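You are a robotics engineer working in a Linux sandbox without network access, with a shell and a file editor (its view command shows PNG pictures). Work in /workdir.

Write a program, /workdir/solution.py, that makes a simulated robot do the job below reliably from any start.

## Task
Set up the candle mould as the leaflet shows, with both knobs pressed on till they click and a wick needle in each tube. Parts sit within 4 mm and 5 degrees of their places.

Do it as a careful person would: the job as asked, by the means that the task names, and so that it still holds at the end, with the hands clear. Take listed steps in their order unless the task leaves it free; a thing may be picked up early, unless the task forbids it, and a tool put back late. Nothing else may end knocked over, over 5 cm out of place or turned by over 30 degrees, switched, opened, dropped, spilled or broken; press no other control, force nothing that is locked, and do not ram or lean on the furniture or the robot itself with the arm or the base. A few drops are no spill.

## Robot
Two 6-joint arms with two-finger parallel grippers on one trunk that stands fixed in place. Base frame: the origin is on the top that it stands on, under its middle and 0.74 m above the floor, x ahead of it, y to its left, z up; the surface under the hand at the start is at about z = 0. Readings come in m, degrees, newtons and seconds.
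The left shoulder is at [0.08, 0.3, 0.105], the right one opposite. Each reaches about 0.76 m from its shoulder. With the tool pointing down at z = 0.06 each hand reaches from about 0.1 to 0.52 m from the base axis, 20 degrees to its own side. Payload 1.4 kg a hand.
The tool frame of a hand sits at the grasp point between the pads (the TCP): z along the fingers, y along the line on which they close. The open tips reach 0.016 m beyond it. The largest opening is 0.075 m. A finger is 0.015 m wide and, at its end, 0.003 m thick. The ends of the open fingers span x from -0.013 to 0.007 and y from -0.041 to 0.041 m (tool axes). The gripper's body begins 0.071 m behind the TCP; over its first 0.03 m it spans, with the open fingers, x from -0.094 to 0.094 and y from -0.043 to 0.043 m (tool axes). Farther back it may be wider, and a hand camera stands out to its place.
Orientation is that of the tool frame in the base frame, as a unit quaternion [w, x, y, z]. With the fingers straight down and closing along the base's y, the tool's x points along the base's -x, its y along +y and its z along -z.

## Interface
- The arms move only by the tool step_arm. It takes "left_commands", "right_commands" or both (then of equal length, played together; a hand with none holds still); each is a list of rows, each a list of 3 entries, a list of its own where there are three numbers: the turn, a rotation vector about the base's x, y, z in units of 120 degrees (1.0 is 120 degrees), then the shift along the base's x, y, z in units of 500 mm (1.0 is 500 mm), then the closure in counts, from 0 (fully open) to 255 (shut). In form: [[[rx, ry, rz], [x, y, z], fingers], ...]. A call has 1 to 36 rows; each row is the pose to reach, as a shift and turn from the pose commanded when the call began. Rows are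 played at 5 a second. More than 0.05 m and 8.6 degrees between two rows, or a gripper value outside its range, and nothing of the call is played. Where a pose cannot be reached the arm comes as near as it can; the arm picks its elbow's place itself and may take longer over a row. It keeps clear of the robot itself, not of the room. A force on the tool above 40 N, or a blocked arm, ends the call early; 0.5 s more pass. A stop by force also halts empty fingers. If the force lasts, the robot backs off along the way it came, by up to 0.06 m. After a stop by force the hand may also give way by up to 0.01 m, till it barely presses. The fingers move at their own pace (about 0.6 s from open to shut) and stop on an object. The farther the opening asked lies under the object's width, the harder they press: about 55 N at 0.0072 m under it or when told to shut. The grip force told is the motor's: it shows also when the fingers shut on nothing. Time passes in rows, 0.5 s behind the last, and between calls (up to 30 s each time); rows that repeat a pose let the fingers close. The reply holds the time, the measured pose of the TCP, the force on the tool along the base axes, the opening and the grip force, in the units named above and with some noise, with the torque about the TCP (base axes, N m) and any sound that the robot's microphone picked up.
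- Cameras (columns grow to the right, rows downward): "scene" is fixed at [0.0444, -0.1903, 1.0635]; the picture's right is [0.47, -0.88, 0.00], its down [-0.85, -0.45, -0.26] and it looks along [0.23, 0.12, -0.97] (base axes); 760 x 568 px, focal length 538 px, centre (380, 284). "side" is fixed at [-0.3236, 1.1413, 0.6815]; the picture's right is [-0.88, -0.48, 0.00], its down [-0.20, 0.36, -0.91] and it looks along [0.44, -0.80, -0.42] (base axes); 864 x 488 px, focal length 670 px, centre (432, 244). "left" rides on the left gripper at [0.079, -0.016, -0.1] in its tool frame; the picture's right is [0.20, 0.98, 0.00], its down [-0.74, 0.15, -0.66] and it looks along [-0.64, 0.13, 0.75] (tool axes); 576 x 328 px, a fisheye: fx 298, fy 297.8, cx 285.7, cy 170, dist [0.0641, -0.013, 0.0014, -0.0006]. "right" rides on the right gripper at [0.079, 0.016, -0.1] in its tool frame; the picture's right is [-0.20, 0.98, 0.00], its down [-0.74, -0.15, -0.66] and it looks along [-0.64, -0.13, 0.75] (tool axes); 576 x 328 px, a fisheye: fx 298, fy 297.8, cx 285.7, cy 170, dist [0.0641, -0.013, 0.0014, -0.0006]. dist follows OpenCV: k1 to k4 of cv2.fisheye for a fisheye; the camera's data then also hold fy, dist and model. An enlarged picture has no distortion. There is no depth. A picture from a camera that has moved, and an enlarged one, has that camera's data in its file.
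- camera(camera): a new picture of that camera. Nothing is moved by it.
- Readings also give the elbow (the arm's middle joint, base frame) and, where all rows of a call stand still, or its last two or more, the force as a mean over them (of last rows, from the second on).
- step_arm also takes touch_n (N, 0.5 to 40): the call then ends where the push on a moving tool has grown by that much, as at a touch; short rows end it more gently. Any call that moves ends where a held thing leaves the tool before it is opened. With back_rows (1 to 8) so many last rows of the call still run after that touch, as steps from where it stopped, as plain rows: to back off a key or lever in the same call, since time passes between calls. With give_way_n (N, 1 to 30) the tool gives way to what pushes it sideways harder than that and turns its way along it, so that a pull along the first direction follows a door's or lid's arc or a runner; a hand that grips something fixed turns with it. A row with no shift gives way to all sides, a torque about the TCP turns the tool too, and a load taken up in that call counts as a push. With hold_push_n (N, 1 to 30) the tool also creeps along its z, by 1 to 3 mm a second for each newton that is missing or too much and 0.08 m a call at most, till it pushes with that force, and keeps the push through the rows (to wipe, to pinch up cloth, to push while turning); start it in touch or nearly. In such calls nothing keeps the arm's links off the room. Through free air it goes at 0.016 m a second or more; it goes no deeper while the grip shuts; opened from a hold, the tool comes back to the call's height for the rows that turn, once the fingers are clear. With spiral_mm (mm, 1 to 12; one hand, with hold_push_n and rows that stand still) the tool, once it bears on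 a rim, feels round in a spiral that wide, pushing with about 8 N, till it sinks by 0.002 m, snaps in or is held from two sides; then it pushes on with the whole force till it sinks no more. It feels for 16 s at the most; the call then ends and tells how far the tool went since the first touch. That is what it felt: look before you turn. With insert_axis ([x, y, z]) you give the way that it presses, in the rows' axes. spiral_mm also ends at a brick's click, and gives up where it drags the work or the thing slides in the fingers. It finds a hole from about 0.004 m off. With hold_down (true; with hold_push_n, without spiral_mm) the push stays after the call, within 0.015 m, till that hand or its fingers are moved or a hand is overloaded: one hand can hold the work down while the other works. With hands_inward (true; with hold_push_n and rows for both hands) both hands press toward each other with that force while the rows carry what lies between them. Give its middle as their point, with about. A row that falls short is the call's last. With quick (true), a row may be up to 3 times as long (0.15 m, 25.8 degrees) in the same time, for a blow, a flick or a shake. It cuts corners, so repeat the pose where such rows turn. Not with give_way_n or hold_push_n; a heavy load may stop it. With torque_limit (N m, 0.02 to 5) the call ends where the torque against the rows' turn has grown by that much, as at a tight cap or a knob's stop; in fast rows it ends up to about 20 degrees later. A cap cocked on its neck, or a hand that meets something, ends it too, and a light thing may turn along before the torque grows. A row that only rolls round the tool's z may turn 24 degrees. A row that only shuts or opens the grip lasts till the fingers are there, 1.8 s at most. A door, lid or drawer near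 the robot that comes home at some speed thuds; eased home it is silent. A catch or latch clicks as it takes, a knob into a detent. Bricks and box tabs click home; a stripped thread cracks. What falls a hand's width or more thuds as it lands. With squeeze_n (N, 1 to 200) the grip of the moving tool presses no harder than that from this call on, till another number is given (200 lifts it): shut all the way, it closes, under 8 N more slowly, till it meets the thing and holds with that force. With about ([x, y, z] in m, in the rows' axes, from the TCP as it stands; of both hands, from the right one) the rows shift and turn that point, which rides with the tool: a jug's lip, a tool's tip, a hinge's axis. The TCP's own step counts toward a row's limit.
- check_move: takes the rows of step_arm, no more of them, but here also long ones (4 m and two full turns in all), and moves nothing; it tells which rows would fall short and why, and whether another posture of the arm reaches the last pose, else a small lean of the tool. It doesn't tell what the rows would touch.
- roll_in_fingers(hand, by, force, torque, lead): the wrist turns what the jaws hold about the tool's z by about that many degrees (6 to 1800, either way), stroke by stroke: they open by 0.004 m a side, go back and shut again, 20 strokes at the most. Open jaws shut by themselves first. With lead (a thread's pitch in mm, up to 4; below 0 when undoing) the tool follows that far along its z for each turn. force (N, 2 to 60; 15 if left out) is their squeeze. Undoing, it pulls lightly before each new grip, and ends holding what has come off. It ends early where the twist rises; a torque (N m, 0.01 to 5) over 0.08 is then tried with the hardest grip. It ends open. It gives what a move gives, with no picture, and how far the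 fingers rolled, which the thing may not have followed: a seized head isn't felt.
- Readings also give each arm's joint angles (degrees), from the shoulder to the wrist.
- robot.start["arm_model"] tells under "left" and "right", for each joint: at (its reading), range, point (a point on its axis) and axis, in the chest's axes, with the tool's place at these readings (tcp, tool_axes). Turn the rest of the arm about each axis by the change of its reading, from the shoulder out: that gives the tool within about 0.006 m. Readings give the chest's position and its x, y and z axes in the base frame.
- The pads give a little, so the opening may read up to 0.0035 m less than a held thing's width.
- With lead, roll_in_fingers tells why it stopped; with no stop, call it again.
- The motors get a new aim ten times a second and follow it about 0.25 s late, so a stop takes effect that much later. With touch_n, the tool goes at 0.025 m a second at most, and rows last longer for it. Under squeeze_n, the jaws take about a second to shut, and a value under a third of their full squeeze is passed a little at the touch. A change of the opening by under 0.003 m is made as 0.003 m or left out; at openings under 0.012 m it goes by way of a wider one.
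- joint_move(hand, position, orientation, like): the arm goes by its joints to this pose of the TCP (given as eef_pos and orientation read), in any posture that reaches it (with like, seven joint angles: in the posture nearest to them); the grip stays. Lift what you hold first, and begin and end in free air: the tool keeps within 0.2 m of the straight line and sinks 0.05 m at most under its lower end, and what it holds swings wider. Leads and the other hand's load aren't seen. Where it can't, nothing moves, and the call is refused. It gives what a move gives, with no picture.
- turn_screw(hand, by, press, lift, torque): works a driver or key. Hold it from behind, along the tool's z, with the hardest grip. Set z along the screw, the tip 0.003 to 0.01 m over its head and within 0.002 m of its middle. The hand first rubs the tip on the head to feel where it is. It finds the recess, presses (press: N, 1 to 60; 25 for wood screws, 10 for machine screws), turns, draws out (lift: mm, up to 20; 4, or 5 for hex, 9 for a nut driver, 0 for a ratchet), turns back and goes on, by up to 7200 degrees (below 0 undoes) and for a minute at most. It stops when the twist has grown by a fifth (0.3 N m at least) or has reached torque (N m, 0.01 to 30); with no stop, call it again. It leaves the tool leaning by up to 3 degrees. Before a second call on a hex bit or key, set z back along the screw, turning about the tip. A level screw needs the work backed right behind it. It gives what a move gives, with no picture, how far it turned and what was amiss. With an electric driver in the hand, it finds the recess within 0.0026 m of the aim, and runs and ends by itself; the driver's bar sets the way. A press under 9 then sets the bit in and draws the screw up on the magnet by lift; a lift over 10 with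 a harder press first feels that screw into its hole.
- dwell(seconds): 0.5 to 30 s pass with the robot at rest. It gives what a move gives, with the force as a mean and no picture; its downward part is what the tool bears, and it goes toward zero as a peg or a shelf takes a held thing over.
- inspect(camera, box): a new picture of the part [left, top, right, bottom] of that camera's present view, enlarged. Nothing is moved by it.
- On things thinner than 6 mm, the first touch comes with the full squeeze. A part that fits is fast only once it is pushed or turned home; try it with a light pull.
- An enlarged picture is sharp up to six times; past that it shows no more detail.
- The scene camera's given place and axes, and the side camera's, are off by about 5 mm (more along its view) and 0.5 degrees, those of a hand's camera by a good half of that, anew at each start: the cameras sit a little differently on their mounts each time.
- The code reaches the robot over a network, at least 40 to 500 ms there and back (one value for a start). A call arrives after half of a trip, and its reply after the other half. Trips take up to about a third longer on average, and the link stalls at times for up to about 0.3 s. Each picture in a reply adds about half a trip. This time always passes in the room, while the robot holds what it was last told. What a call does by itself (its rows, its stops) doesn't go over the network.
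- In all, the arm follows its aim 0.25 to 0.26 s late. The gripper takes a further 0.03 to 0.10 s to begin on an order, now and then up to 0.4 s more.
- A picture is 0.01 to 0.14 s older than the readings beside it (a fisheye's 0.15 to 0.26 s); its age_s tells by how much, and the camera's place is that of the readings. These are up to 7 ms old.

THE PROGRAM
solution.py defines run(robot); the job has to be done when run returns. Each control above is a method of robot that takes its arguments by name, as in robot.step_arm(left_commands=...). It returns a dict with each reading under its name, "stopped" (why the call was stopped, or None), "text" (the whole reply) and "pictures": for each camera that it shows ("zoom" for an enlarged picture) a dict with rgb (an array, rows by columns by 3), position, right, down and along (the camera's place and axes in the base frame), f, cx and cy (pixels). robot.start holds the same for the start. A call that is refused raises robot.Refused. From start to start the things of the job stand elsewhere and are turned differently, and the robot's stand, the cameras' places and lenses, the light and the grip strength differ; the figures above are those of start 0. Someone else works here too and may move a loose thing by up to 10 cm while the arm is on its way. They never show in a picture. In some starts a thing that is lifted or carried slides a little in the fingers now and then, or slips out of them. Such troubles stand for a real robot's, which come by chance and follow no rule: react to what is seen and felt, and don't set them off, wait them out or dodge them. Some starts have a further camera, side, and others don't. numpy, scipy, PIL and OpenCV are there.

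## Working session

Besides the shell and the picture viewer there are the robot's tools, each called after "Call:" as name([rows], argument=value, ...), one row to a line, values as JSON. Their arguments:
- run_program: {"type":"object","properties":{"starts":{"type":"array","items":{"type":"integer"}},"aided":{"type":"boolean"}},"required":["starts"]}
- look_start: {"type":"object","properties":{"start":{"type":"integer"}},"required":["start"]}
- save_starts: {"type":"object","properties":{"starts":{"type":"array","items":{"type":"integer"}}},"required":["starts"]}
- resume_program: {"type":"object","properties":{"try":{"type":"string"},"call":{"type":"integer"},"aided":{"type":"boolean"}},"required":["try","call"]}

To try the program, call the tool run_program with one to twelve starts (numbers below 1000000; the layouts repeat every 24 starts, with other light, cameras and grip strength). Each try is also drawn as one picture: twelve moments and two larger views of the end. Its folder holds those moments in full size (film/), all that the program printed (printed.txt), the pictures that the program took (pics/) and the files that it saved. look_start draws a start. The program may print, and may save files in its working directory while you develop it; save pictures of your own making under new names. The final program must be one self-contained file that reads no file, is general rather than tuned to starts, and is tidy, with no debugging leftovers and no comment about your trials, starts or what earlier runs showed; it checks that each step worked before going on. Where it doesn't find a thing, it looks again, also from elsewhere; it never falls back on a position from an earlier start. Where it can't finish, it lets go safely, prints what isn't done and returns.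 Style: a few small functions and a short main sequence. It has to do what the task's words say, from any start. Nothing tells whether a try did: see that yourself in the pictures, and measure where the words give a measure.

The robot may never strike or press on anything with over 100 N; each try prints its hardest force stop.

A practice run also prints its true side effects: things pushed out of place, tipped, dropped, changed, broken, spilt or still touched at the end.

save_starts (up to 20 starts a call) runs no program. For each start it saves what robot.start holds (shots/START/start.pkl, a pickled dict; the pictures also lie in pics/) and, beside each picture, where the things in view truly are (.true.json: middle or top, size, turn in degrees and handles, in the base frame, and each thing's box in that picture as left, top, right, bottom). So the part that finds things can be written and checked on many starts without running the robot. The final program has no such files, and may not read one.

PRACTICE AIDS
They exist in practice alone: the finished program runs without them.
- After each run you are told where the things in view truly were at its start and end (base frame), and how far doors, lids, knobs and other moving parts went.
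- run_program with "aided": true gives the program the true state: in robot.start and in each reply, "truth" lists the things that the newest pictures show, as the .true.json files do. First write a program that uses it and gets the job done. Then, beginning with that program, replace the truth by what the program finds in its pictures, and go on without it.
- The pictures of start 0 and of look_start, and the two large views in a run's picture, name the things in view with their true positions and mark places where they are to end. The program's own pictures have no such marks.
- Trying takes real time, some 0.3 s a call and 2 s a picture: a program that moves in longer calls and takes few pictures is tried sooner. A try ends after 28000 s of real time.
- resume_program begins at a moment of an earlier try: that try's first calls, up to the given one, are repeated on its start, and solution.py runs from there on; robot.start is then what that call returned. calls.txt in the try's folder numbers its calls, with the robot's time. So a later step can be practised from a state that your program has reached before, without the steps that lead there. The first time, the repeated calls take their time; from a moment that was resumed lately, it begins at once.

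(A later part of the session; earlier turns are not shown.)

View /workdir/runs/038_start1013/film.png

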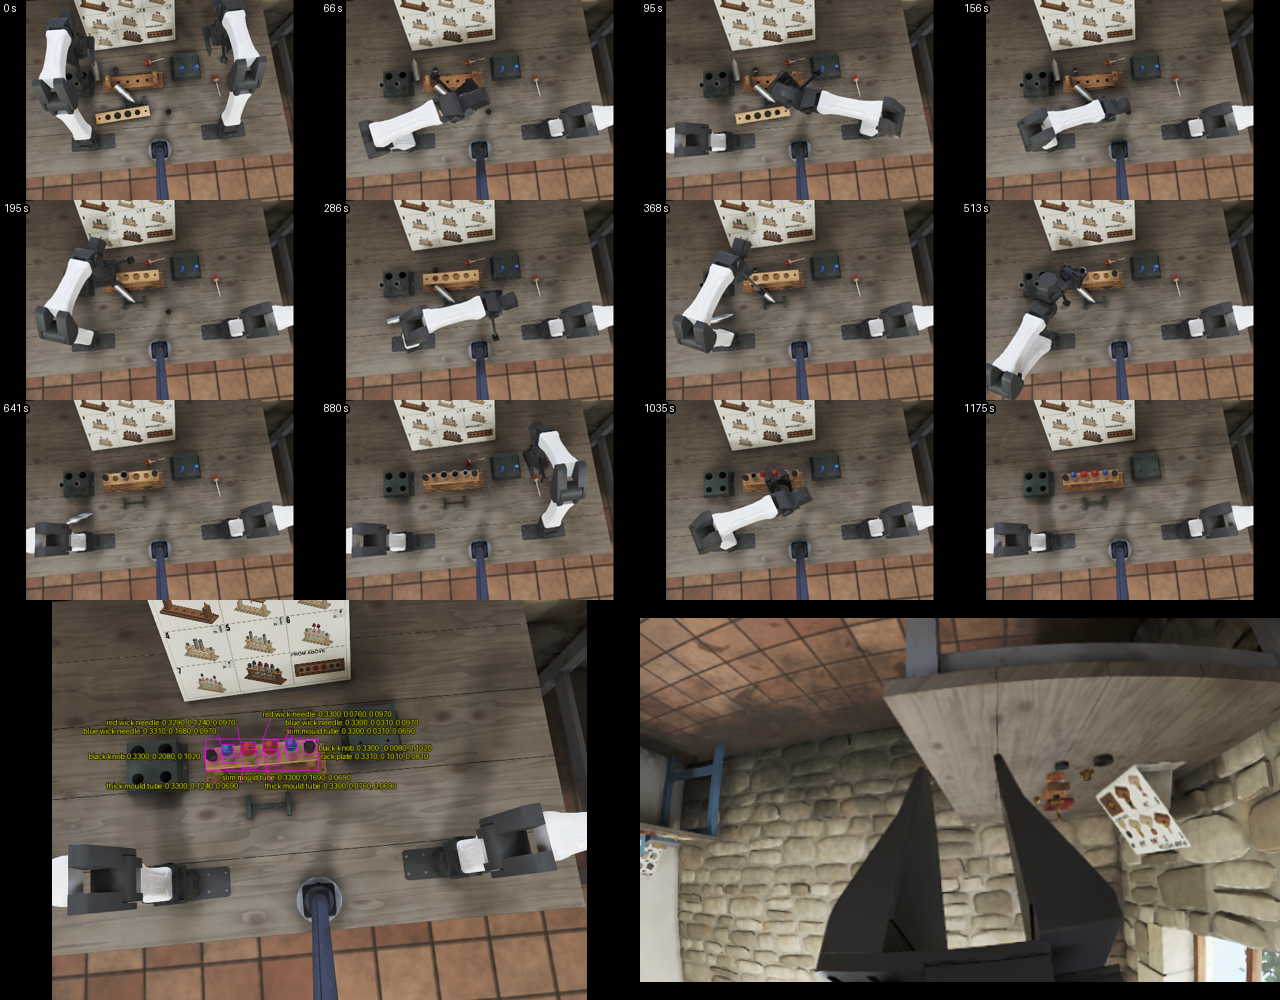

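Call:
run_program(starts=[1016,1017,1018,1019,1020,1021,1022,1023])

```text
start 1016: the program ran to its end; ended at 1171 s after 803 calls; force stops 0; side effects: none; picture: runs/039_start1016/film.png
truly, at the start (base frame, m): rack plate middle [0.175, 0.363, 0.006], turned 77.0 degrees; slim mould tube middle [0.308, 0.492, 0.067], turned -90.0 degrees; blue wick needle middle [0.346, -0.03, 0.062], turned -90.0 degrees; slim mould tube middle [0.308, 0.428, 0.067], turned -90.0 degrees; blue wick needle middle [0.346, -0.094, 0.062], turned -90.0 degrees; thick mould tube middle [0.294, 0.565, 0.016], turned -89.0 degrees; red wick needle middle [0.453, 0.233, 0.011], turned -28.0 degrees; thick mould tube middle [0.419, 0.354, 0.015], turned -26.0 degrees; red wick needle middle [0.239, 0.041, 0.011], turned 71.0 degrees; black knob middle [0.276, 0.181, 0.015], turned -94.0 degrees; black knob middle [0.434, 0.063, 0.015], turned -77.0 degrees
truly, at the end (base frame, m): rack plate middle [0.331, 0.2, 0.081], turned 90.0 degrees; slim mould tube middle [0.33, 0.131, 0.069], turned -168.0 degrees; blue wick needle middle [0.33, 0.268, 0.097], turned -80.0 degrees; slim mould tube middle [0.33, 0.268, 0.069], turned 163.0 degrees; blue wick needle middle [0.331, 0.131, 0.097], turned -125.0 degrees; thick mould tube middle [0.33, 0.176, 0.069], turned 13.0 degrees; red wick needle middle [0.329, 0.224, 0.097], turned 115.0 degrees; thick mould tube middle [0.33, 0.224, 0.069], turned 15.0 degrees; red wick needle middle [0.329, 0.176, 0.097], turned 150.0 degrees; black knob middle [0.33, 0.092, 0.102], turned -89.0 degrees; black knob middle [0.33, 0.308, 0.102], turned -77.0 degrees
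The candle mould is set up.

start 1017: the program ran to its end; ended at 1197 s after 903 calls; force stops 0; side effects: none; picture: runs/039_start1017/film.png
truly, at the start (base frame, m): rack plate middle [0.169, -0.006, 0.006], turned -116.0 degrees; slim mould tube middle [0.308, 0.192, 0.067], turned -90.0 degrees; blue wick needle middle [0.346, -0.33, 0.062], turned -90.0 degrees; slim mould tube middle [0.308, 0.128, 0.067], turned -90.0 degrees; blue wick needle middle [0.346, -0.394, 0.062], turned -90.0 degrees; thick mould tube middle [0.383, 0.067, 0.016], turned 101.0 degrees; red wick needle middle [0.413, -0.211, 0.015], turned 71.0 degrees; thick mould tube middle [0.47, 0.193, 0.015], turned 140.0 degrees; red wick needle middle [0.231, -0.363, 0.011], turned -100.0 degrees; black knob middle [0.522, -0.407, 0.015], turned 155.0 degrees; black knob middle [0.134, -0.172, 0.015], turned 5.0 degrees
truly, at the end (base frame, m): rack plate middle [0.331, -0.099, 0.081], turned -90.0 degrees; slim mould tube middle [0.33, -0.031, 0.069], turned 172.0 degrees; blue wick needle middle [0.329, -0.031, 0.097], turned -90.0 degrees; slim mould tube middle [0.33, -0.169, 0.069], turned -85.0 degrees; blue wick needle middle [0.33, -0.168, 0.097], turned -126.0 degrees; thick mould tube middle [0.33, -0.076, 0.069], turned 69.0 degrees; red wick needle middle [0.329, -0.076, 0.097], turned 102.0 degrees; thick mould tube middle [0.33, -0.124, 0.069], turned 77.0 degrees; red wick needle middle [0.329, -0.124, 0.097], turned 65.0 degrees; black knob middle [0.33, 0.008, 0.102], turned 172.0 degrees; black knob middle [0.33, -0.208, 0.102], turned 4.0 degrees
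the right arm stopped in row 1 (right hand): the held thing left the tool; the commanded pose is now the measured one
the right arm stopped in row 1 (right hand): the held thing left the tool; the commanded pose is now the measured one
the left arm stopped in row 1 (left hand): the held thing left the tool; the commanded pose is now the measured one
The candle mould is set up.

start 1018: the program ran to its end; ended at 1035 s after 810 calls; force stops 0; side effects: none; picture: runs/039_start1018/film.png
truly, at the start (base frame, m): rack plate middle [0.262, 0.109, 0.015], turned -89.0 degrees; slim mould tube middle [0.308, 0.492, 0.067], turned -90.0 degrees; blue wick needle middle [0.346, -0.03, 0.062], turned -90.0 degrees; slim mould tube middle [0.308, 0.428, 0.067], turned -90.0 degrees; blue wick needle middle [0.346, -0.094, 0.062], turned -90.0 degrees; thick mould tube middle [0.243, 0.563, 0.016], turned 18.0 degrees; red wick needle middle [0.079, 0.146, 0.011], turned 115.0 degrees; thick mould tube middle [0.486, 0.207, 0.016], turned -176.0 degrees; red wick needle middle [0.531, 0.118, 0.045], turned 53.0 degrees; black knob middle [0.143, 0.075, 0.015], turned -148.0 degrees; black knob middle [0.332, -0.218, 0.015], turned -33.0 degrees; candle mould leaflet middle [0.622, 0.124, 0.133], turned -104.0 degrees
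truly, at the end (base frame, m): rack plate middle [0.331, 0.2, 0.081], turned -90.0 degrees; slim mould tube middle [0.33, 0.269, 0.069], turned 116.0 degrees; blue wick needle middle [0.33, 0.269, 0.097], turned -80.0 degrees; slim mould tube middle [0.33, 0.131, 0.069], turned 116.0 degrees; blue wick needle middle [0.33, 0.132, 0.097], turned -117.0 degrees; thick mould tube middle [0.33, 0.176, 0.069], turned 70.0 degrees; red wick needle middle [0.33, 0.223, 0.097], turned 21.0 degrees; thick mould tube middle [0.33, 0.224, 0.069], turned 48.0 degrees; red wick needle middle [0.33, 0.175, 0.097], turned 5.0 degrees; black knob middle [0.33, 0.308, 0.102], turned -40.0 degrees; black knob middle [0.33, 0.092, 0.102], turned -22.0 degrees
The candle mould is set up.

start 1019: the program ran to its end; ended at 1044 s after 826 calls; force stops 0; side effects: none; picture: runs/039_start1019/film.png
truly, at the start (base frame, m): rack plate middle [0.183, 0.48, 0.006], turned 117.0 degrees; slim mould tube middle [0.308, 0.492, 0.067], turned -90.0 degrees; blue wick needle middle [0.346, -0.03, 0.062], turned -90.0 degrees; slim mould tube middle [0.308, 0.428, 0.067], turned -90.0 degrees; blue wick needle middle [0.346, -0.094, 0.062], turned -90.0 degrees; thick mould tube middle [0.475, 0.412, 0.015], turned -11.0 degrees; red wick needle middle [0.208, -0.211, 0.011], turned -60.0 degrees; thick mould tube middle [0.471, 0.062, 0.016], turned 86.0 degrees; red wick needle middle [0.2, -0.009, 0.011], turned -73.0 degrees; black knob middle [0.428, 0.127, 0.015], turned -104.0 degrees; black knob middle [0.245, 0.055, 0.015], turned 159.0 degrees
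truly, at the end (base frame, m): rack plate middle [0.331, 0.2, 0.081], turned -90.0 degrees; slim mould tube middle [0.33, 0.131, 0.069], turned -169.0 degrees; blue wick needle middle [0.33, 0.268, 0.097], turned 35.0 degrees; slim mould tube middle [0.33, 0.269, 0.069], turned 118.0 degrees; blue wick needle middle [0.33, 0.131, 0.097], turned -72.0 degrees; thick mould tube middle [0.33, 0.224, 0.069], turned -45.0 degrees; red wick needle middle [0.33, 0.175, 0.097], turned 88.0 degrees; thick mould tube middle [0.33, 0.176, 0.069], turned 93.0 degrees; red wick needle middle [0.329, 0.224, 0.097], turned 146.0 degrees; black knob middle [0.33, 0.092, 0.102], turned -128.0 degrees; black knob middle [0.33, 0.308, 0.102], turned -79.0 degrees
The candle mould is set up.

start 1020: the program ran to its end; ended at 1061 s after 846 calls; force stops 0; side effects: none; picture: runs/039_start1020/film.png
truly, at the start (base frame, m): rack plate middle [0.226, 0.12, 0.018], turned 91.0 degrees; slim mould tube middle [0.308, 0.442, 0.067], turned -90.0 degrees; blue wick needle middle [0.346, -0.08, 0.062], turned -90.0 degrees; slim mould tube middle [0.308, 0.378, 0.067], turned -90.0 degrees; blue wick needle middle [0.346, -0.144, 0.062], turned -90.0 degrees; thick mould tube middle [0.25, 0.449, 0.015], turned -26.0 degrees; red wick needle middle [0.164, -0.098, 0.011], turned -23.0 degrees; thick mould tube middle [0.38, 0.321, 0.015], turned -81.0 degrees; red wick needle middle [0.572, -0.09, 0.011], turned 33.0 degrees; black knob middle [0.187, 0.279, 0.015], turned 45.0 degrees; black knob middle [0.431, 0.045, 0.015], turned 107.0 degrees; candle mould leaflet middle [0.61, 0.238, 0.133], turned -80.0 degrees
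truly, at the end (base frame, m): rack plate middle [0.33, 0.149, 0.081], turned 90.0 degrees; slim mould tube middle [0.33, 0.081, 0.069], turned 142.0 degrees; blue wick needle middle [0.329, 0.219, 0.097], turned 7.0 degrees; slim mould tube middle [0.33, 0.218, 0.069], turned 132.0 degrees; blue wick needle middle [0.33, 0.08, 0.097], turned -40.0 degrees; thick mould tube middle [0.33, 0.174, 0.069], turned 126.0 degrees; red wick needle middle [0.33, 0.174, 0.097], turned 91.0 degrees; thick mould tube middle [0.33, 0.126, 0.069], turned 102.0 degrees; red wick needle middle [0.33, 0.126, 0.097], turned 70.0 degrees; black knob middle [0.33, 0.042, 0.102], turned -136.0 degrees; black knob middle [0.33, 0.258, 0.102], turned 46.0 degrees
the knob is not where it was
the thick tube does not lie as planned
The candle mould is set up.

start 1021: the program ran to its end; ended at 906 s after 729 calls; force stops 0; side effects: none; picture: runs/039_start1021/film.png
truly, at the start (base frame, m): rack plate middle [0.415, 0.139, 0.006], turned 90.0 degrees; slim mould tube middle [0.258, 0.442, 0.067], turned -90.0 degrees; blue wick needle middle [0.296, -0.08, 0.062], turned -90.0 degrees; slim mould tube middle [0.258, 0.378, 0.067], turned -90.0 degrees; blue wick needle middle [0.296, -0.144, 0.062], turned -90.0 degrees; thick mould tube middle [0.223, 0.321, 0.015], turned 91.0 degrees; red wick needle middle [0.246, -0.237, 0.011], turned -119.0 degrees; thick mould tube middle [0.178, 0.453, 0.016], turned -165.0 degrees; red wick needle middle [0.496, -0.174, 0.011], turned 146.0 degrees; black knob middle [0.156, 0.007, 0.015], turned 74.0 degrees; black knob middle [0.157, -0.15, 0.015], turned -68.0 degrees; candle mould leaflet middle [0.577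, 0.164, 0.133], turned -89.0 degrees
truly, at the end (base frame, m): rack plate middle [0.28, 0.15, 0.081], turned 90.0 degrees; slim mould tube middle [0.28, 0.219, 0.069], turned 110.0 degrees; blue wick needle middle [0.28, 0.219, 0.097], turned -21.0 degrees; slim mould tube middle [0.28, 0.081, 0.069], turned -162.0 degrees; blue wick needle middle [0.28, 0.081, 0.097], turned -61.0 degrees; thick mould tube middle [0.28, 0.126, 0.069], turned 100.0 degrees; red wick needle middle [0.28, 0.173, 0.097], turned -164.0 degrees; thick mould tube middle [0.28, 0.174, 0.069], turned 91.0 degrees; red wick needle middle [0.279, 0.125, 0.097], turned 157.0 degrees; black knob middle [0.28, 0.042, 0.102], turned 168.0 degrees; black knob middle [0.28, 0.258, 0.102], turned 14.0 degrees
The candle mould is set up.

start 1022: the program ran to its end; ended at 1102 s after 786 calls; force stops 0; side effects: none; picture: runs/039_start1022/film.png
truly, at the start (base frame, m): rack plate middle [0.154, 0.035, 0.006], turned -70.0 degrees; slim mould tube middle [0.308, 0.392, 0.067], turned -90.0 degrees; blue wick needle middle [0.346, -0.13, 0.062], turned -90.0 degrees; slim mould tube middle [0.308, 0.328, 0.067], turned -90.0 degrees; blue wick needle middle [0.346, -0.194, 0.062], turned -90.0 degrees; thick mould tube middle [0.469, 0.461, 0.015], turned -41.0 degrees; red wick needle middle [0.492, -0.189, 0.011], turned 57.0 degrees; thick mould tube middle [0.271, 0.537, 0.016], turned -85.0 degrees; red wick needle middle [0.259, -0.167, 0.011], turned -22.0 degrees; black knob middle [0.497, -0.121, 0.015], turned -70.0 degrees; black knob middle [0.448, 0.144, 0.015], turned -79.0 degrees; candle mould leaflet middle [0.63, 0.152, 0.133], turned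 -83.0 degrees
truly, at the end (base frame, m): rack plate middle [0.331, 0.101, 0.081], turned -90.0 degrees; slim mould tube middle [0.33, 0.169, 0.069], turned -164.0 degrees; blue wick needle middle [0.33, 0.169, 0.097], turned -68.0 degrees; slim mould tube middle [0.33, 0.031, 0.069], turned -180.0 degrees; blue wick needle middle [0.329, 0.032, 0.097], turned -37.0 degrees; thick mould tube middle [0.33, 0.076, 0.069], turned -57.0 degrees; red wick needle middle [0.329, 0.076, 0.097], turned 94.0 degrees; thick mould tube middle [0.33, 0.124, 0.069], turned -17.0 degrees; red wick needle middle [0.331, 0.124, 0.097], turned 165.0 degrees; black knob middle [0.33, -0.008, 0.102], turned -40.0 degrees; black knob middle [0.33, 0.208, 0.102], turned -97.0 degrees
The candle mould is set up.

start 1023: the program ran to its end; ended at 1368 s after 874 calls; force stops 0; side effects: none; picture: runs/039_start1023/film.png
truly, at the start (base frame, m): rack plate middle [0.152, 0.23, 0.006], turned 93.0 degrees; slim mould tube middle [0.308, 0.342, 0.067], turned -90.0 degrees; blue wick needle middle [0.346, -0.18, 0.062], turned -90.0 degrees; slim mould tube middle [0.308, 0.278, 0.067], turned -90.0 degrees; blue wick needle middle [0.346, -0.244, 0.062], turned -90.0 degrees; thick mould tube middle [0.454, 0.436, 0.016], turned -140.0 degrees; red wick needle middle [0.598, -0.274, 0.011], turned -96.0 degrees; thick mould tube middle [0.31, 0.41, 0.016], turned -102.0 degrees; red wick needle middle [0.228, -0.268, 0.011], turned 24.0 degrees; black knob middle [0.475, -0.281, 0.015], turned -71.0 degrees; black knob middle [0.229, -0.119, 0.015], turned 140.0 degrees; candle mould leaflet middle [0.613, 0.081, 0.133], turned -102.0 degrees
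truly, at the end (base frame, m): rack plate middle [0.331, 0.051, 0.081], turned 90.0 degrees; slim mould tube middle [0.33, -0.019, 0.069], turned -157.0 degrees; blue wick needle middle [0.33, 0.119, 0.097], turned -55.0 degrees; slim mould tube middle [0.33, 0.119, 0.069], turned -161.0 degrees; blue wick needle middle [0.33, -0.019, 0.097], turned -108.0 degrees; thick mould tube middle [0.33, 0.074, 0.069], turned 126.0 degrees; red wick needle middle [0.329, 0.026, 0.097], turned 168.0 degrees; thick mould tube middle [0.33, 0.026, 0.069], turned 112.0 degrees; red wick needle middle [0.33, 0.074, 0.097], turned 101.0 degrees; black knob middle [0.33, -0.058, 0.102], turned -26.0 degrees; black knob middle [0.33, 0.158, 0.102], turned 128.0 degrees
the thick tube is not where it was
the right arm fell short
the right arm fell short
the red needle is held up
the red needle cannot be set down as it is held
the red needle cannot be set down as it is held
The candle mould is set up.
```

Call:
run_program(starts=[1024,1025,1026,1027,1028,1029,1030,1031])

```text
start 1024: the program ran to its end; ended at 1594 s after 1026 calls; force stops 0; side effects: none; picture: runs/040_start1024/film.png
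truly, at the start (base frame, m): rack plate middle [0.174, -0.031, 0.006], turned 103.0 degrees; slim mould tube middle [0.308, 0.392, 0.067], turned -90.0 degrees; blue wick needle middle [0.346, -0.13, 0.062], turned -90.0 degrees; slim mould tube middle [0.308, 0.328, 0.067], turned -90.0 degrees; blue wick needle middle [0.346, -0.194, 0.062], turned -90.0 degrees; thick mould tube middle [0.215, 0.304, 0.016], turned 118.0 degrees; red wick needle middle [0.374, 0.19, 0.02], turned 31.0 degrees; thick mould tube middle [0.462, 0.341, 0.015], turned -147.0 degrees; red wick needle middle [0.386, 0.041, 0.019], turned 71.0 degrees; black knob middle [0.271, -0.197, 0.015], turned -63.0 degrees; black knob middle [0.529, -0.065, 0.015], turned 51.0 degrees; candle mould leaflet middle [0.614, 0.194, 0.133], turned -83.0 degrees
truly, at the end (base frame, m): rack plate middle [0.331, 0.1, 0.081], turned 90.0 degrees; slim mould tube middle [0.33, 0.031, 0.069], turned 128.0 degrees; blue wick needle middle [0.331, 0.168, 0.097], turned -47.0 degrees; slim mould tube middle [0.33, 0.169, 0.069], turned -167.0 degrees; blue wick needle middle [0.33, 0.03, 0.097], turned -68.0 degrees; thick mould tube middle [0.33, 0.076, 0.069], turned 90.0 degrees; red wick needle middle [0.331, 0.076, 0.097], turned 87.0 degrees; thick mould tube middle [0.33, 0.124, 0.069], turned -45.0 degrees; red wick needle middle [0.33, 0.123, 0.097], turned 143.0 degrees; black knob middle [0.33, 0.208, 0.102], turned -90.0 degrees; black knob middle [0.33, -0.008, 0.102], turned 75.0 degrees
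the red needle does not lie as planned
the red needle does not come free
the red needle does not lie as planned
the fingers missed the red needle
the red needle does not lie as planned
the fingers missed the red needle
the fingers missed the red needle
The candle mould is set up.

start 1025: the program ran to its end; ended at 911 s after 733 calls; force stops 0; side effects: none; picture: runs/040_start1025/film.png
truly, at the start (base frame, m): rack plate middle [0.134, -0.065, 0.006], turned -95.0 degrees; slim mould tube middle [0.308, 0.442, 0.067], turned -90.0 degrees; blue wick needle middle [0.346, -0.08, 0.062], turned -90.0 degrees; slim mould tube middle [0.308, 0.378, 0.067], turned -90.0 degrees; blue wick needle middle [0.346, -0.144, 0.062], turned -90.0 degrees; thick mould tube middle [0.498, 0.458, 0.016], turned 19.0 degrees; red wick needle middle [0.273, -0.019, 0.015], turned -54.0 degrees; thick mould tube middle [0.275, 0.112, 0.015], turned 1.0 degrees; red wick needle middle [0.432, -0.248, 0.011], turned 103.0 degrees; black knob middle [0.512, -0.1, 0.015], turned 30.0 degrees; black knob middle [0.133, 0.145, 0.015], turned -62.0 degrees; candle mould leaflet middle [0.588, 0.171, 0.133], turned -100.0 degrees
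truly, at the end (base frame, m): rack plate middle [0.33, 0.151, 0.081], turned -90.0 degrees; slim mould tube middle [0.33, 0.219, 0.069], turned -123.0 degrees; blue wick needle middle [0.33, 0.219, 0.097], turned -46.0 degrees; slim mould tube middle [0.33, 0.081, 0.069], turned -143.0 degrees; blue wick needle middle [0.33, 0.081, 0.097], turned -70.0 degrees; thick mould tube middle [0.33, 0.126, 0.069], turned 62.0 degrees; red wick needle middle [0.329, 0.126, 0.097], turned 90.0 degrees; thick mould tube middle [0.33, 0.174, 0.069], turned 18.0 degrees; red wick needle middle [0.33, 0.174, 0.097], turned 131.0 degrees; black knob middle [0.33, 0.042, 0.102], turned -21.0 degrees; black knob middle [0.33, 0.258, 0.102], turned -71.0 degrees
The candle mould is set up.

start 1026: the program ran to its end; ended at 1029 s after 711 calls; force stops 0; side effects: none; picture: runs/040_start1026/film.png
truly, at the start (base frame, m): rack plate middle [0.154, 0.157, 0.006], turned 89.0 degrees; slim mould tube middle [0.308, 0.392, 0.067], turned -90.0 degrees; blue wick needle middle [0.346, -0.13, 0.062], turned -90.0 degrees; slim mould tube middle [0.308, 0.328, 0.067], turned -90.0 degrees; blue wick needle middle [0.346, -0.194, 0.062], turned -90.0 degrees; thick mould tube middle [0.436, 0.46, 0.016], turned -139.0 degrees; red wick needle middle [0.065, -0.102, 0.011], turned -95.0 degrees; thick mould tube middle [0.415, 0.319, 0.059], turned 8.0 degrees; red wick needle middle [0.335, -0.049, 0.019], turned -43.0 degrees; black knob middle [0.199, -0.125, 0.015], turned -168.0 degrees; black knob middle [0.424, 0.083, 0.015], turned -148.0 degrees; candle mould leaflet middle [0.628, 0.083, 0.133], turned -98.0 degrees
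truly, at the end (base frame, m): rack plate middle [0.331, 0.1, 0.081], turned -90.0 degrees; slim mould tube middle [0.33, 0.169, 0.069], turned -153.0 degrees; blue wick needle middle [0.33, 0.169, 0.097], turned -42.0 degrees; slim mould tube middle [0.33, 0.03, 0.069], turned 132.0 degrees; blue wick needle middle [0.329, 0.03, 0.097], turned -82.0 degrees; thick mould tube middle [0.33, 0.076, 0.069], turned 118.0 degrees; red wick needle middle [0.329, 0.124, 0.097], turned -179.0 degrees; thick mould tube middle [0.33, 0.124, 0.069], turned -74.0 degrees; red wick needle middle [0.33, 0.076, 0.097], turned 81.0 degrees; black knob middle [0.33, 0.208, 0.102], turned 150.0 degrees; black knob middle [0.33, -0.008, 0.102], turned -36.0 degrees
The candle mould is set up.

start 1027: the program ran to its end; ended at 1045 s after 803 calls; force stops 0; side effects: none; picture: runs/040_start1027/film.png
truly, at the start (base frame, m): rack plate middle [0.228, 0.2, 0.018], turned -90.0 degrees; slim mould tube middle [0.308, 0.492, 0.067], turned -90.0 degrees; blue wick needle middle [0.346, -0.03, 0.062], turned -90.0 degrees; slim mould tube middle [0.308, 0.428, 0.067], turned -90.0 degrees; blue wick needle middle [0.346, -0.094, 0.062], turned -90.0 degrees; thick mould tube middle [0.205, 0.366, 0.016], turned -56.0 degrees; red wick needle middle [0.441, 0.119, 0.011], turned 128.0 degrees; thick mould tube middle [0.311, 0.57, 0.015], turned -61.0 degrees; red wick needle middle [0.255, -0.032, 0.011], turned -145.0 degrees; black knob middle [0.473, -0.048, 0.015], turned 170.0 degrees; black knob middle [0.318, -0.189, 0.015], turned -122.0 degrees; candle mould leaflet middle [0.635, 0.248, 0.133], turned -96.0 degrees
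truly, at the end (base frame, m): rack plate middle [0.331, 0.2, 0.081], turned -90.0 degrees; slim mould tube middle [0.33, 0.131, 0.069], turned 119.0 degrees; blue wick needle middle [0.33, 0.269, 0.097], turned -137.0 degrees; slim mould tube middle [0.33, 0.269, 0.069], turned 156.0 degrees; blue wick needle middle [0.33, 0.132, 0.097], turned -148.0 degrees; thick mould tube middle [0.33, 0.176, 0.069], turned 83.0 degrees; red wick needle middle [0.329, 0.176, 0.097], turned 103.0 degrees; thick mould tube middle [0.33, 0.224, 0.069], turned 117.0 degrees; red wick needle middle [0.33, 0.224, 0.097], turned 96.0 degrees; black knob middle [0.33, 0.092, 0.102], turned 58.0 degrees; black knob middle [0.33, 0.308, 0.102], turned -90.0 degrees
The candle mould is set up.

start 1028: the program ran to its end; ended at 1295 s after 828 calls; force stops 0; side effects: none; picture: runs/040_start1028/film.png
truly, at the start (base frame, m): rack plate middle [0.435, 0.062, 0.006], turned 92.0 degrees; slim mould tube middle [0.308, 0.392, 0.067], turned -90.0 degrees; blue wick needle middle [0.346, -0.13, 0.062], turned -90.0 degrees; slim mould tube middle [0.308, 0.328, 0.067], turned -90.0 degrees; blue wick needle middle [0.346, -0.194, 0.062], turned -90.0 degrees; thick mould tube middle [0.438, 0.342, 0.016], turned 175.0 degrees; red wick needle middle [0.168, 0.091, 0.011], turned -6.0 degrees; thick mould tube middle [0.218, 0.232, 0.016], turned -12.0 degrees; red wick needle middle [0.236, -0.291, 0.011], turned 174.0 degrees; black knob middle [0.247, -0.157, 0.015], turned 3.0 degrees; black knob middle [0.523, -0.091, 0.015], turned -160.0 degrees; candle mould leaflet middle [0.625, 0.183, 0.133], turned -83.0 degrees
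truly, at the end (base frame, m): rack plate middle [0.331, 0.101, 0.081], turned 90.0 degrees; slim mould tube middle [0.33, 0.031, 0.069], turned 141.0 degrees; blue wick needle middle [0.33, 0.169, 0.097], turned -33.0 degrees; slim mould tube middle [0.33, 0.169, 0.069], turned -150.0 degrees; blue wick needle middle [0.33, 0.031, 0.097], turned -67.0 degrees; thick mould tube middle [0.33, 0.076, 0.069], turned 90.0 degrees; red wick needle middle [0.329, 0.076, 0.097], turned 107.0 degrees; thick mould tube middle [0.33, 0.124, 0.069], turned 62.0 degrees; red wick needle middle [0.33, 0.124, 0.097], turned 180.0 degrees; black knob middle [0.33, 0.208, 0.102], turned 44.0 degrees; black knob middle [0.33, -0.008, 0.102], turned -76.0 degrees
the knob is not where it was
the knob does not lie as planned
the fingers missed the blue needle
The candle mould is set up.

start 1029: the program ran to its end; ended at 1154 s after 851 calls; force stops 0; side effects: none; picture: runs/040_start1029/film.png
truly, at the start (base frame, m): rack plate middle [0.204, 0.148, 0.018], turned -74.0 degrees; slim mould tube middle [0.308, 0.492, 0.067], turned -90.0 degrees; blue wick needle middle [0.346, -0.03, 0.062], turned -90.0 degrees; slim mould tube middle [0.308, 0.428, 0.067], turned -90.0 degrees; blue wick needle middle [0.346, -0.094, 0.062], turned -90.0 degrees; thick mould tube middle [0.447, 0.375, 0.015], turned 168.0 degrees; red wick needle middle [0.38, -0.188, 0.011], turned -92.0 degrees; thick mould tube middle [0.405, 0.358, 0.015], turned 162.0 degrees; red wick needle middle [0.129, -0.015, 0.011], turned 96.0 degrees; black knob middle [0.612, -0.009, 0.015], turned -140.0 degrees; black knob middle [0.416, 0.122, 0.015], turned -115.0 degrees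; candle mould leaflet middle [0.612, 0.27, 0.133], turned -93.0 degrees
truly, at the end (base frame, m): rack plate middle [0.331, 0.2, 0.081], turned 90.0 degrees; slim mould tube middle [0.33, 0.131, 0.069], turned -162.0 degrees; blue wick needle middle [0.33, 0.268, 0.097], turned -20.0 degrees; slim mould tube middle [0.33, 0.269, 0.069], turned -146.0 degrees; blue wick needle middle [0.33, 0.131, 0.097], turned -62.0 degrees; thick mould tube middle [0.33, 0.224, 0.069], turned 61.0 degrees; red wick needle middle [0.329, 0.176, 0.097], turned -90.0 degrees; thick mould tube middle [0.33, 0.176, 0.069], turned 115.0 degrees; red wick needle middle [0.331, 0.224, 0.097], turned 24.0 degrees; black knob middle [0.33, 0.092, 0.102], turned 158.0 degrees; black knob middle [0.33, 0.308, 0.102], turned -64.0 degrees
the knob did not click
The candle mould is set up.

start 1030: the program ran to its end; ended at 1237 s after 866 calls; force stops 0; side effects: none; picture: runs/040_start1030/film.png
truly, at the start (base frame, m): rack plate middle [0.422, 0.226, 0.006], turned 86.0 degrees; slim mould tube middle [0.308, 0.492, 0.067], turned -90.0 degrees; blue wick needle middle [0.346, -0.03, 0.062], turned -90.0 degrees; slim mould tube middle [0.308, 0.428, 0.067], turned -90.0 degrees; blue wick needle middle [0.346, -0.094, 0.062], turned -90.0 degrees; thick mould tube middle [0.228, 0.357, 0.016], turned 82.0 degrees; red wick needle middle [0.245, -0.214, 0.011], turned -167.0 degrees; thick mould tube middle [0.331, 0.56, 0.016], turned -108.0 degrees; red wick needle middle [0.551, -0.184, 0.011], turned 115.0 degrees; black knob middle [0.41, 0.061, 0.015], turned -48.0 degrees; black knob middle [0.288, 0.004, 0.015], turned 150.0 degrees
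truly, at the end (base frame, m): rack plate middle [0.33, 0.2, 0.081], turned -90.0 degrees; slim mould tube middle [0.33, 0.131, 0.069], turned -175.0 degrees; blue wick needle middle [0.33, 0.269, 0.097], turned -70.0 degrees; slim mould tube middle [0.33, 0.269, 0.069], turned -150.0 degrees; blue wick needle middle [0.329, 0.131, 0.097], turned -71.0 degrees; thick mould tube middle [0.33, 0.176, 0.069], turned -136.0 degrees; red wick needle middle [0.329, 0.224, 0.097], turned 122.0 degrees; thick mould tube middle [0.33, 0.224, 0.069], turned 31.0 degrees; red wick needle middle [0.33, 0.176, 0.097], turned -161.0 degrees; black knob middle [0.33, 0.308, 0.102], turned -41.0 degrees; black knob middle [0.33, 0.092, 0.102], turned 128.0 degrees
the left arm stopped in row 8 (left hand): the held thing left the tool; the commanded pose is now the measured one
the fingers missed the red needle
The candle mould is set up.

start 1031: the program ran to its end; ended at 1155 s after 721 calls; force stops 0; side effects: none; picture: runs/040_start1031/film.png
truly, at the start (base frame, m): rack plate middle [0.418, 0.315, 0.011], turned -75.0 degrees; slim mould tube middle [0.308, 0.592, 0.067], turned -90.0 degrees; blue wick needle middle [0.346, 0.07, 0.062], turned -90.0 degrees; slim mould tube middle [0.308, 0.528, 0.067], turned -90.0 degrees; blue wick needle middle [0.346, 0.006, 0.062], turned -90.0 degrees; thick mould tube middle [0.442, 0.539, 0.016], turned 35.0 degrees; red wick needle middle [0.178, -0.063, 0.011], turned -45.0 degrees; thick mould tube middle [0.137, 0.397, 0.016], turned 24.0 degrees; red wick needle middle [0.488, -0.086, 0.011], turned -31.0 degrees; black knob middle [0.202, 0.197, 0.015], turned -109.0 degrees; black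 knob middle [0.146, 0.076, 0.015], turned -101.0 degrees
truly, at the end (base frame, m): rack plate middle [0.331, 0.3, 0.081], turned -90.0 degrees; slim mould tube middle [0.33, 0.231, 0.069], turned 98.0 degrees; blue wick needle middle [0.329, 0.369, 0.097], turned -78.0 degrees; slim mould tube middle [0.33, 0.369, 0.069], turned -125.0 degrees; blue wick needle middle [0.33, 0.23, 0.097], turned 5.0 degrees; thick mould tube middle [0.33, 0.324, 0.069], turned 39.0 degrees; red wick needle middle [0.329, 0.324, 0.097], turned 48.0 degrees; thick mould tube middle [0.33, 0.276, 0.069], turned 170.0 degrees; red wick needle middle [0.329, 0.276, 0.097], turned -41.0 degrees; black knob middle [0.33, 0.192, 0.102], turned 180.0 degrees; black knob middle [0.33, 0.408, 0.102], turned -109.0 degrees
The candle mould is set up.
```

```bash
cd /workdir && cmp solution.py final_v7.py && echo same && wc -l solution.py && python3 -m py_compile solution.py && grep -n "open(\|pickle\|truth\|\.save\|imwrite" solution.py | head -20; ls
```

```text
same
1808 solution.py
__pycache__
ba.py
ba2.py
cache
calib.pkl
calib2.pkl
cam3.pkl
contacts.py
core0.py
dev.py
dev_final.py
ed.py
exp1.py
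exp2.py
exp3.py
exp4.py
exp5.py
exp6.py
exp7.py
exp8.py
final_v7.py
fr.py
hooks.py
kin0.py
km.py
km2.py
km3.py
leads.py
lg.sh
looks.py
mk.sh
mont.py
pics
presses.py
rp.py
runs
shots
solution.py
src
src_v0
src_v1
src_v2
src_v3
src_v4
src_v5
src_v6
src_v7
start0
sur.py
sv.py
t.py
t2.py
t8.py
t8b.py
t_base.py
t_d2.py
t_drop.py
t_hand.py
t_knob.py
t_l13.py
t_leaf.py
t_leaf2.py
t_leaf3.py
t_leaf4.py
t_leaf5.py
t_lean.py
t_nbv.py
t_nest.py
t_nest2.py
t_tube.py
t_wrist.py
t_wrist2.py
t_wrist3.py
tp.py
tp_new.txt
tp_new2.txt
tr.sh
track.pkl
truth.py
ts.py
tv.py
vw.py
```

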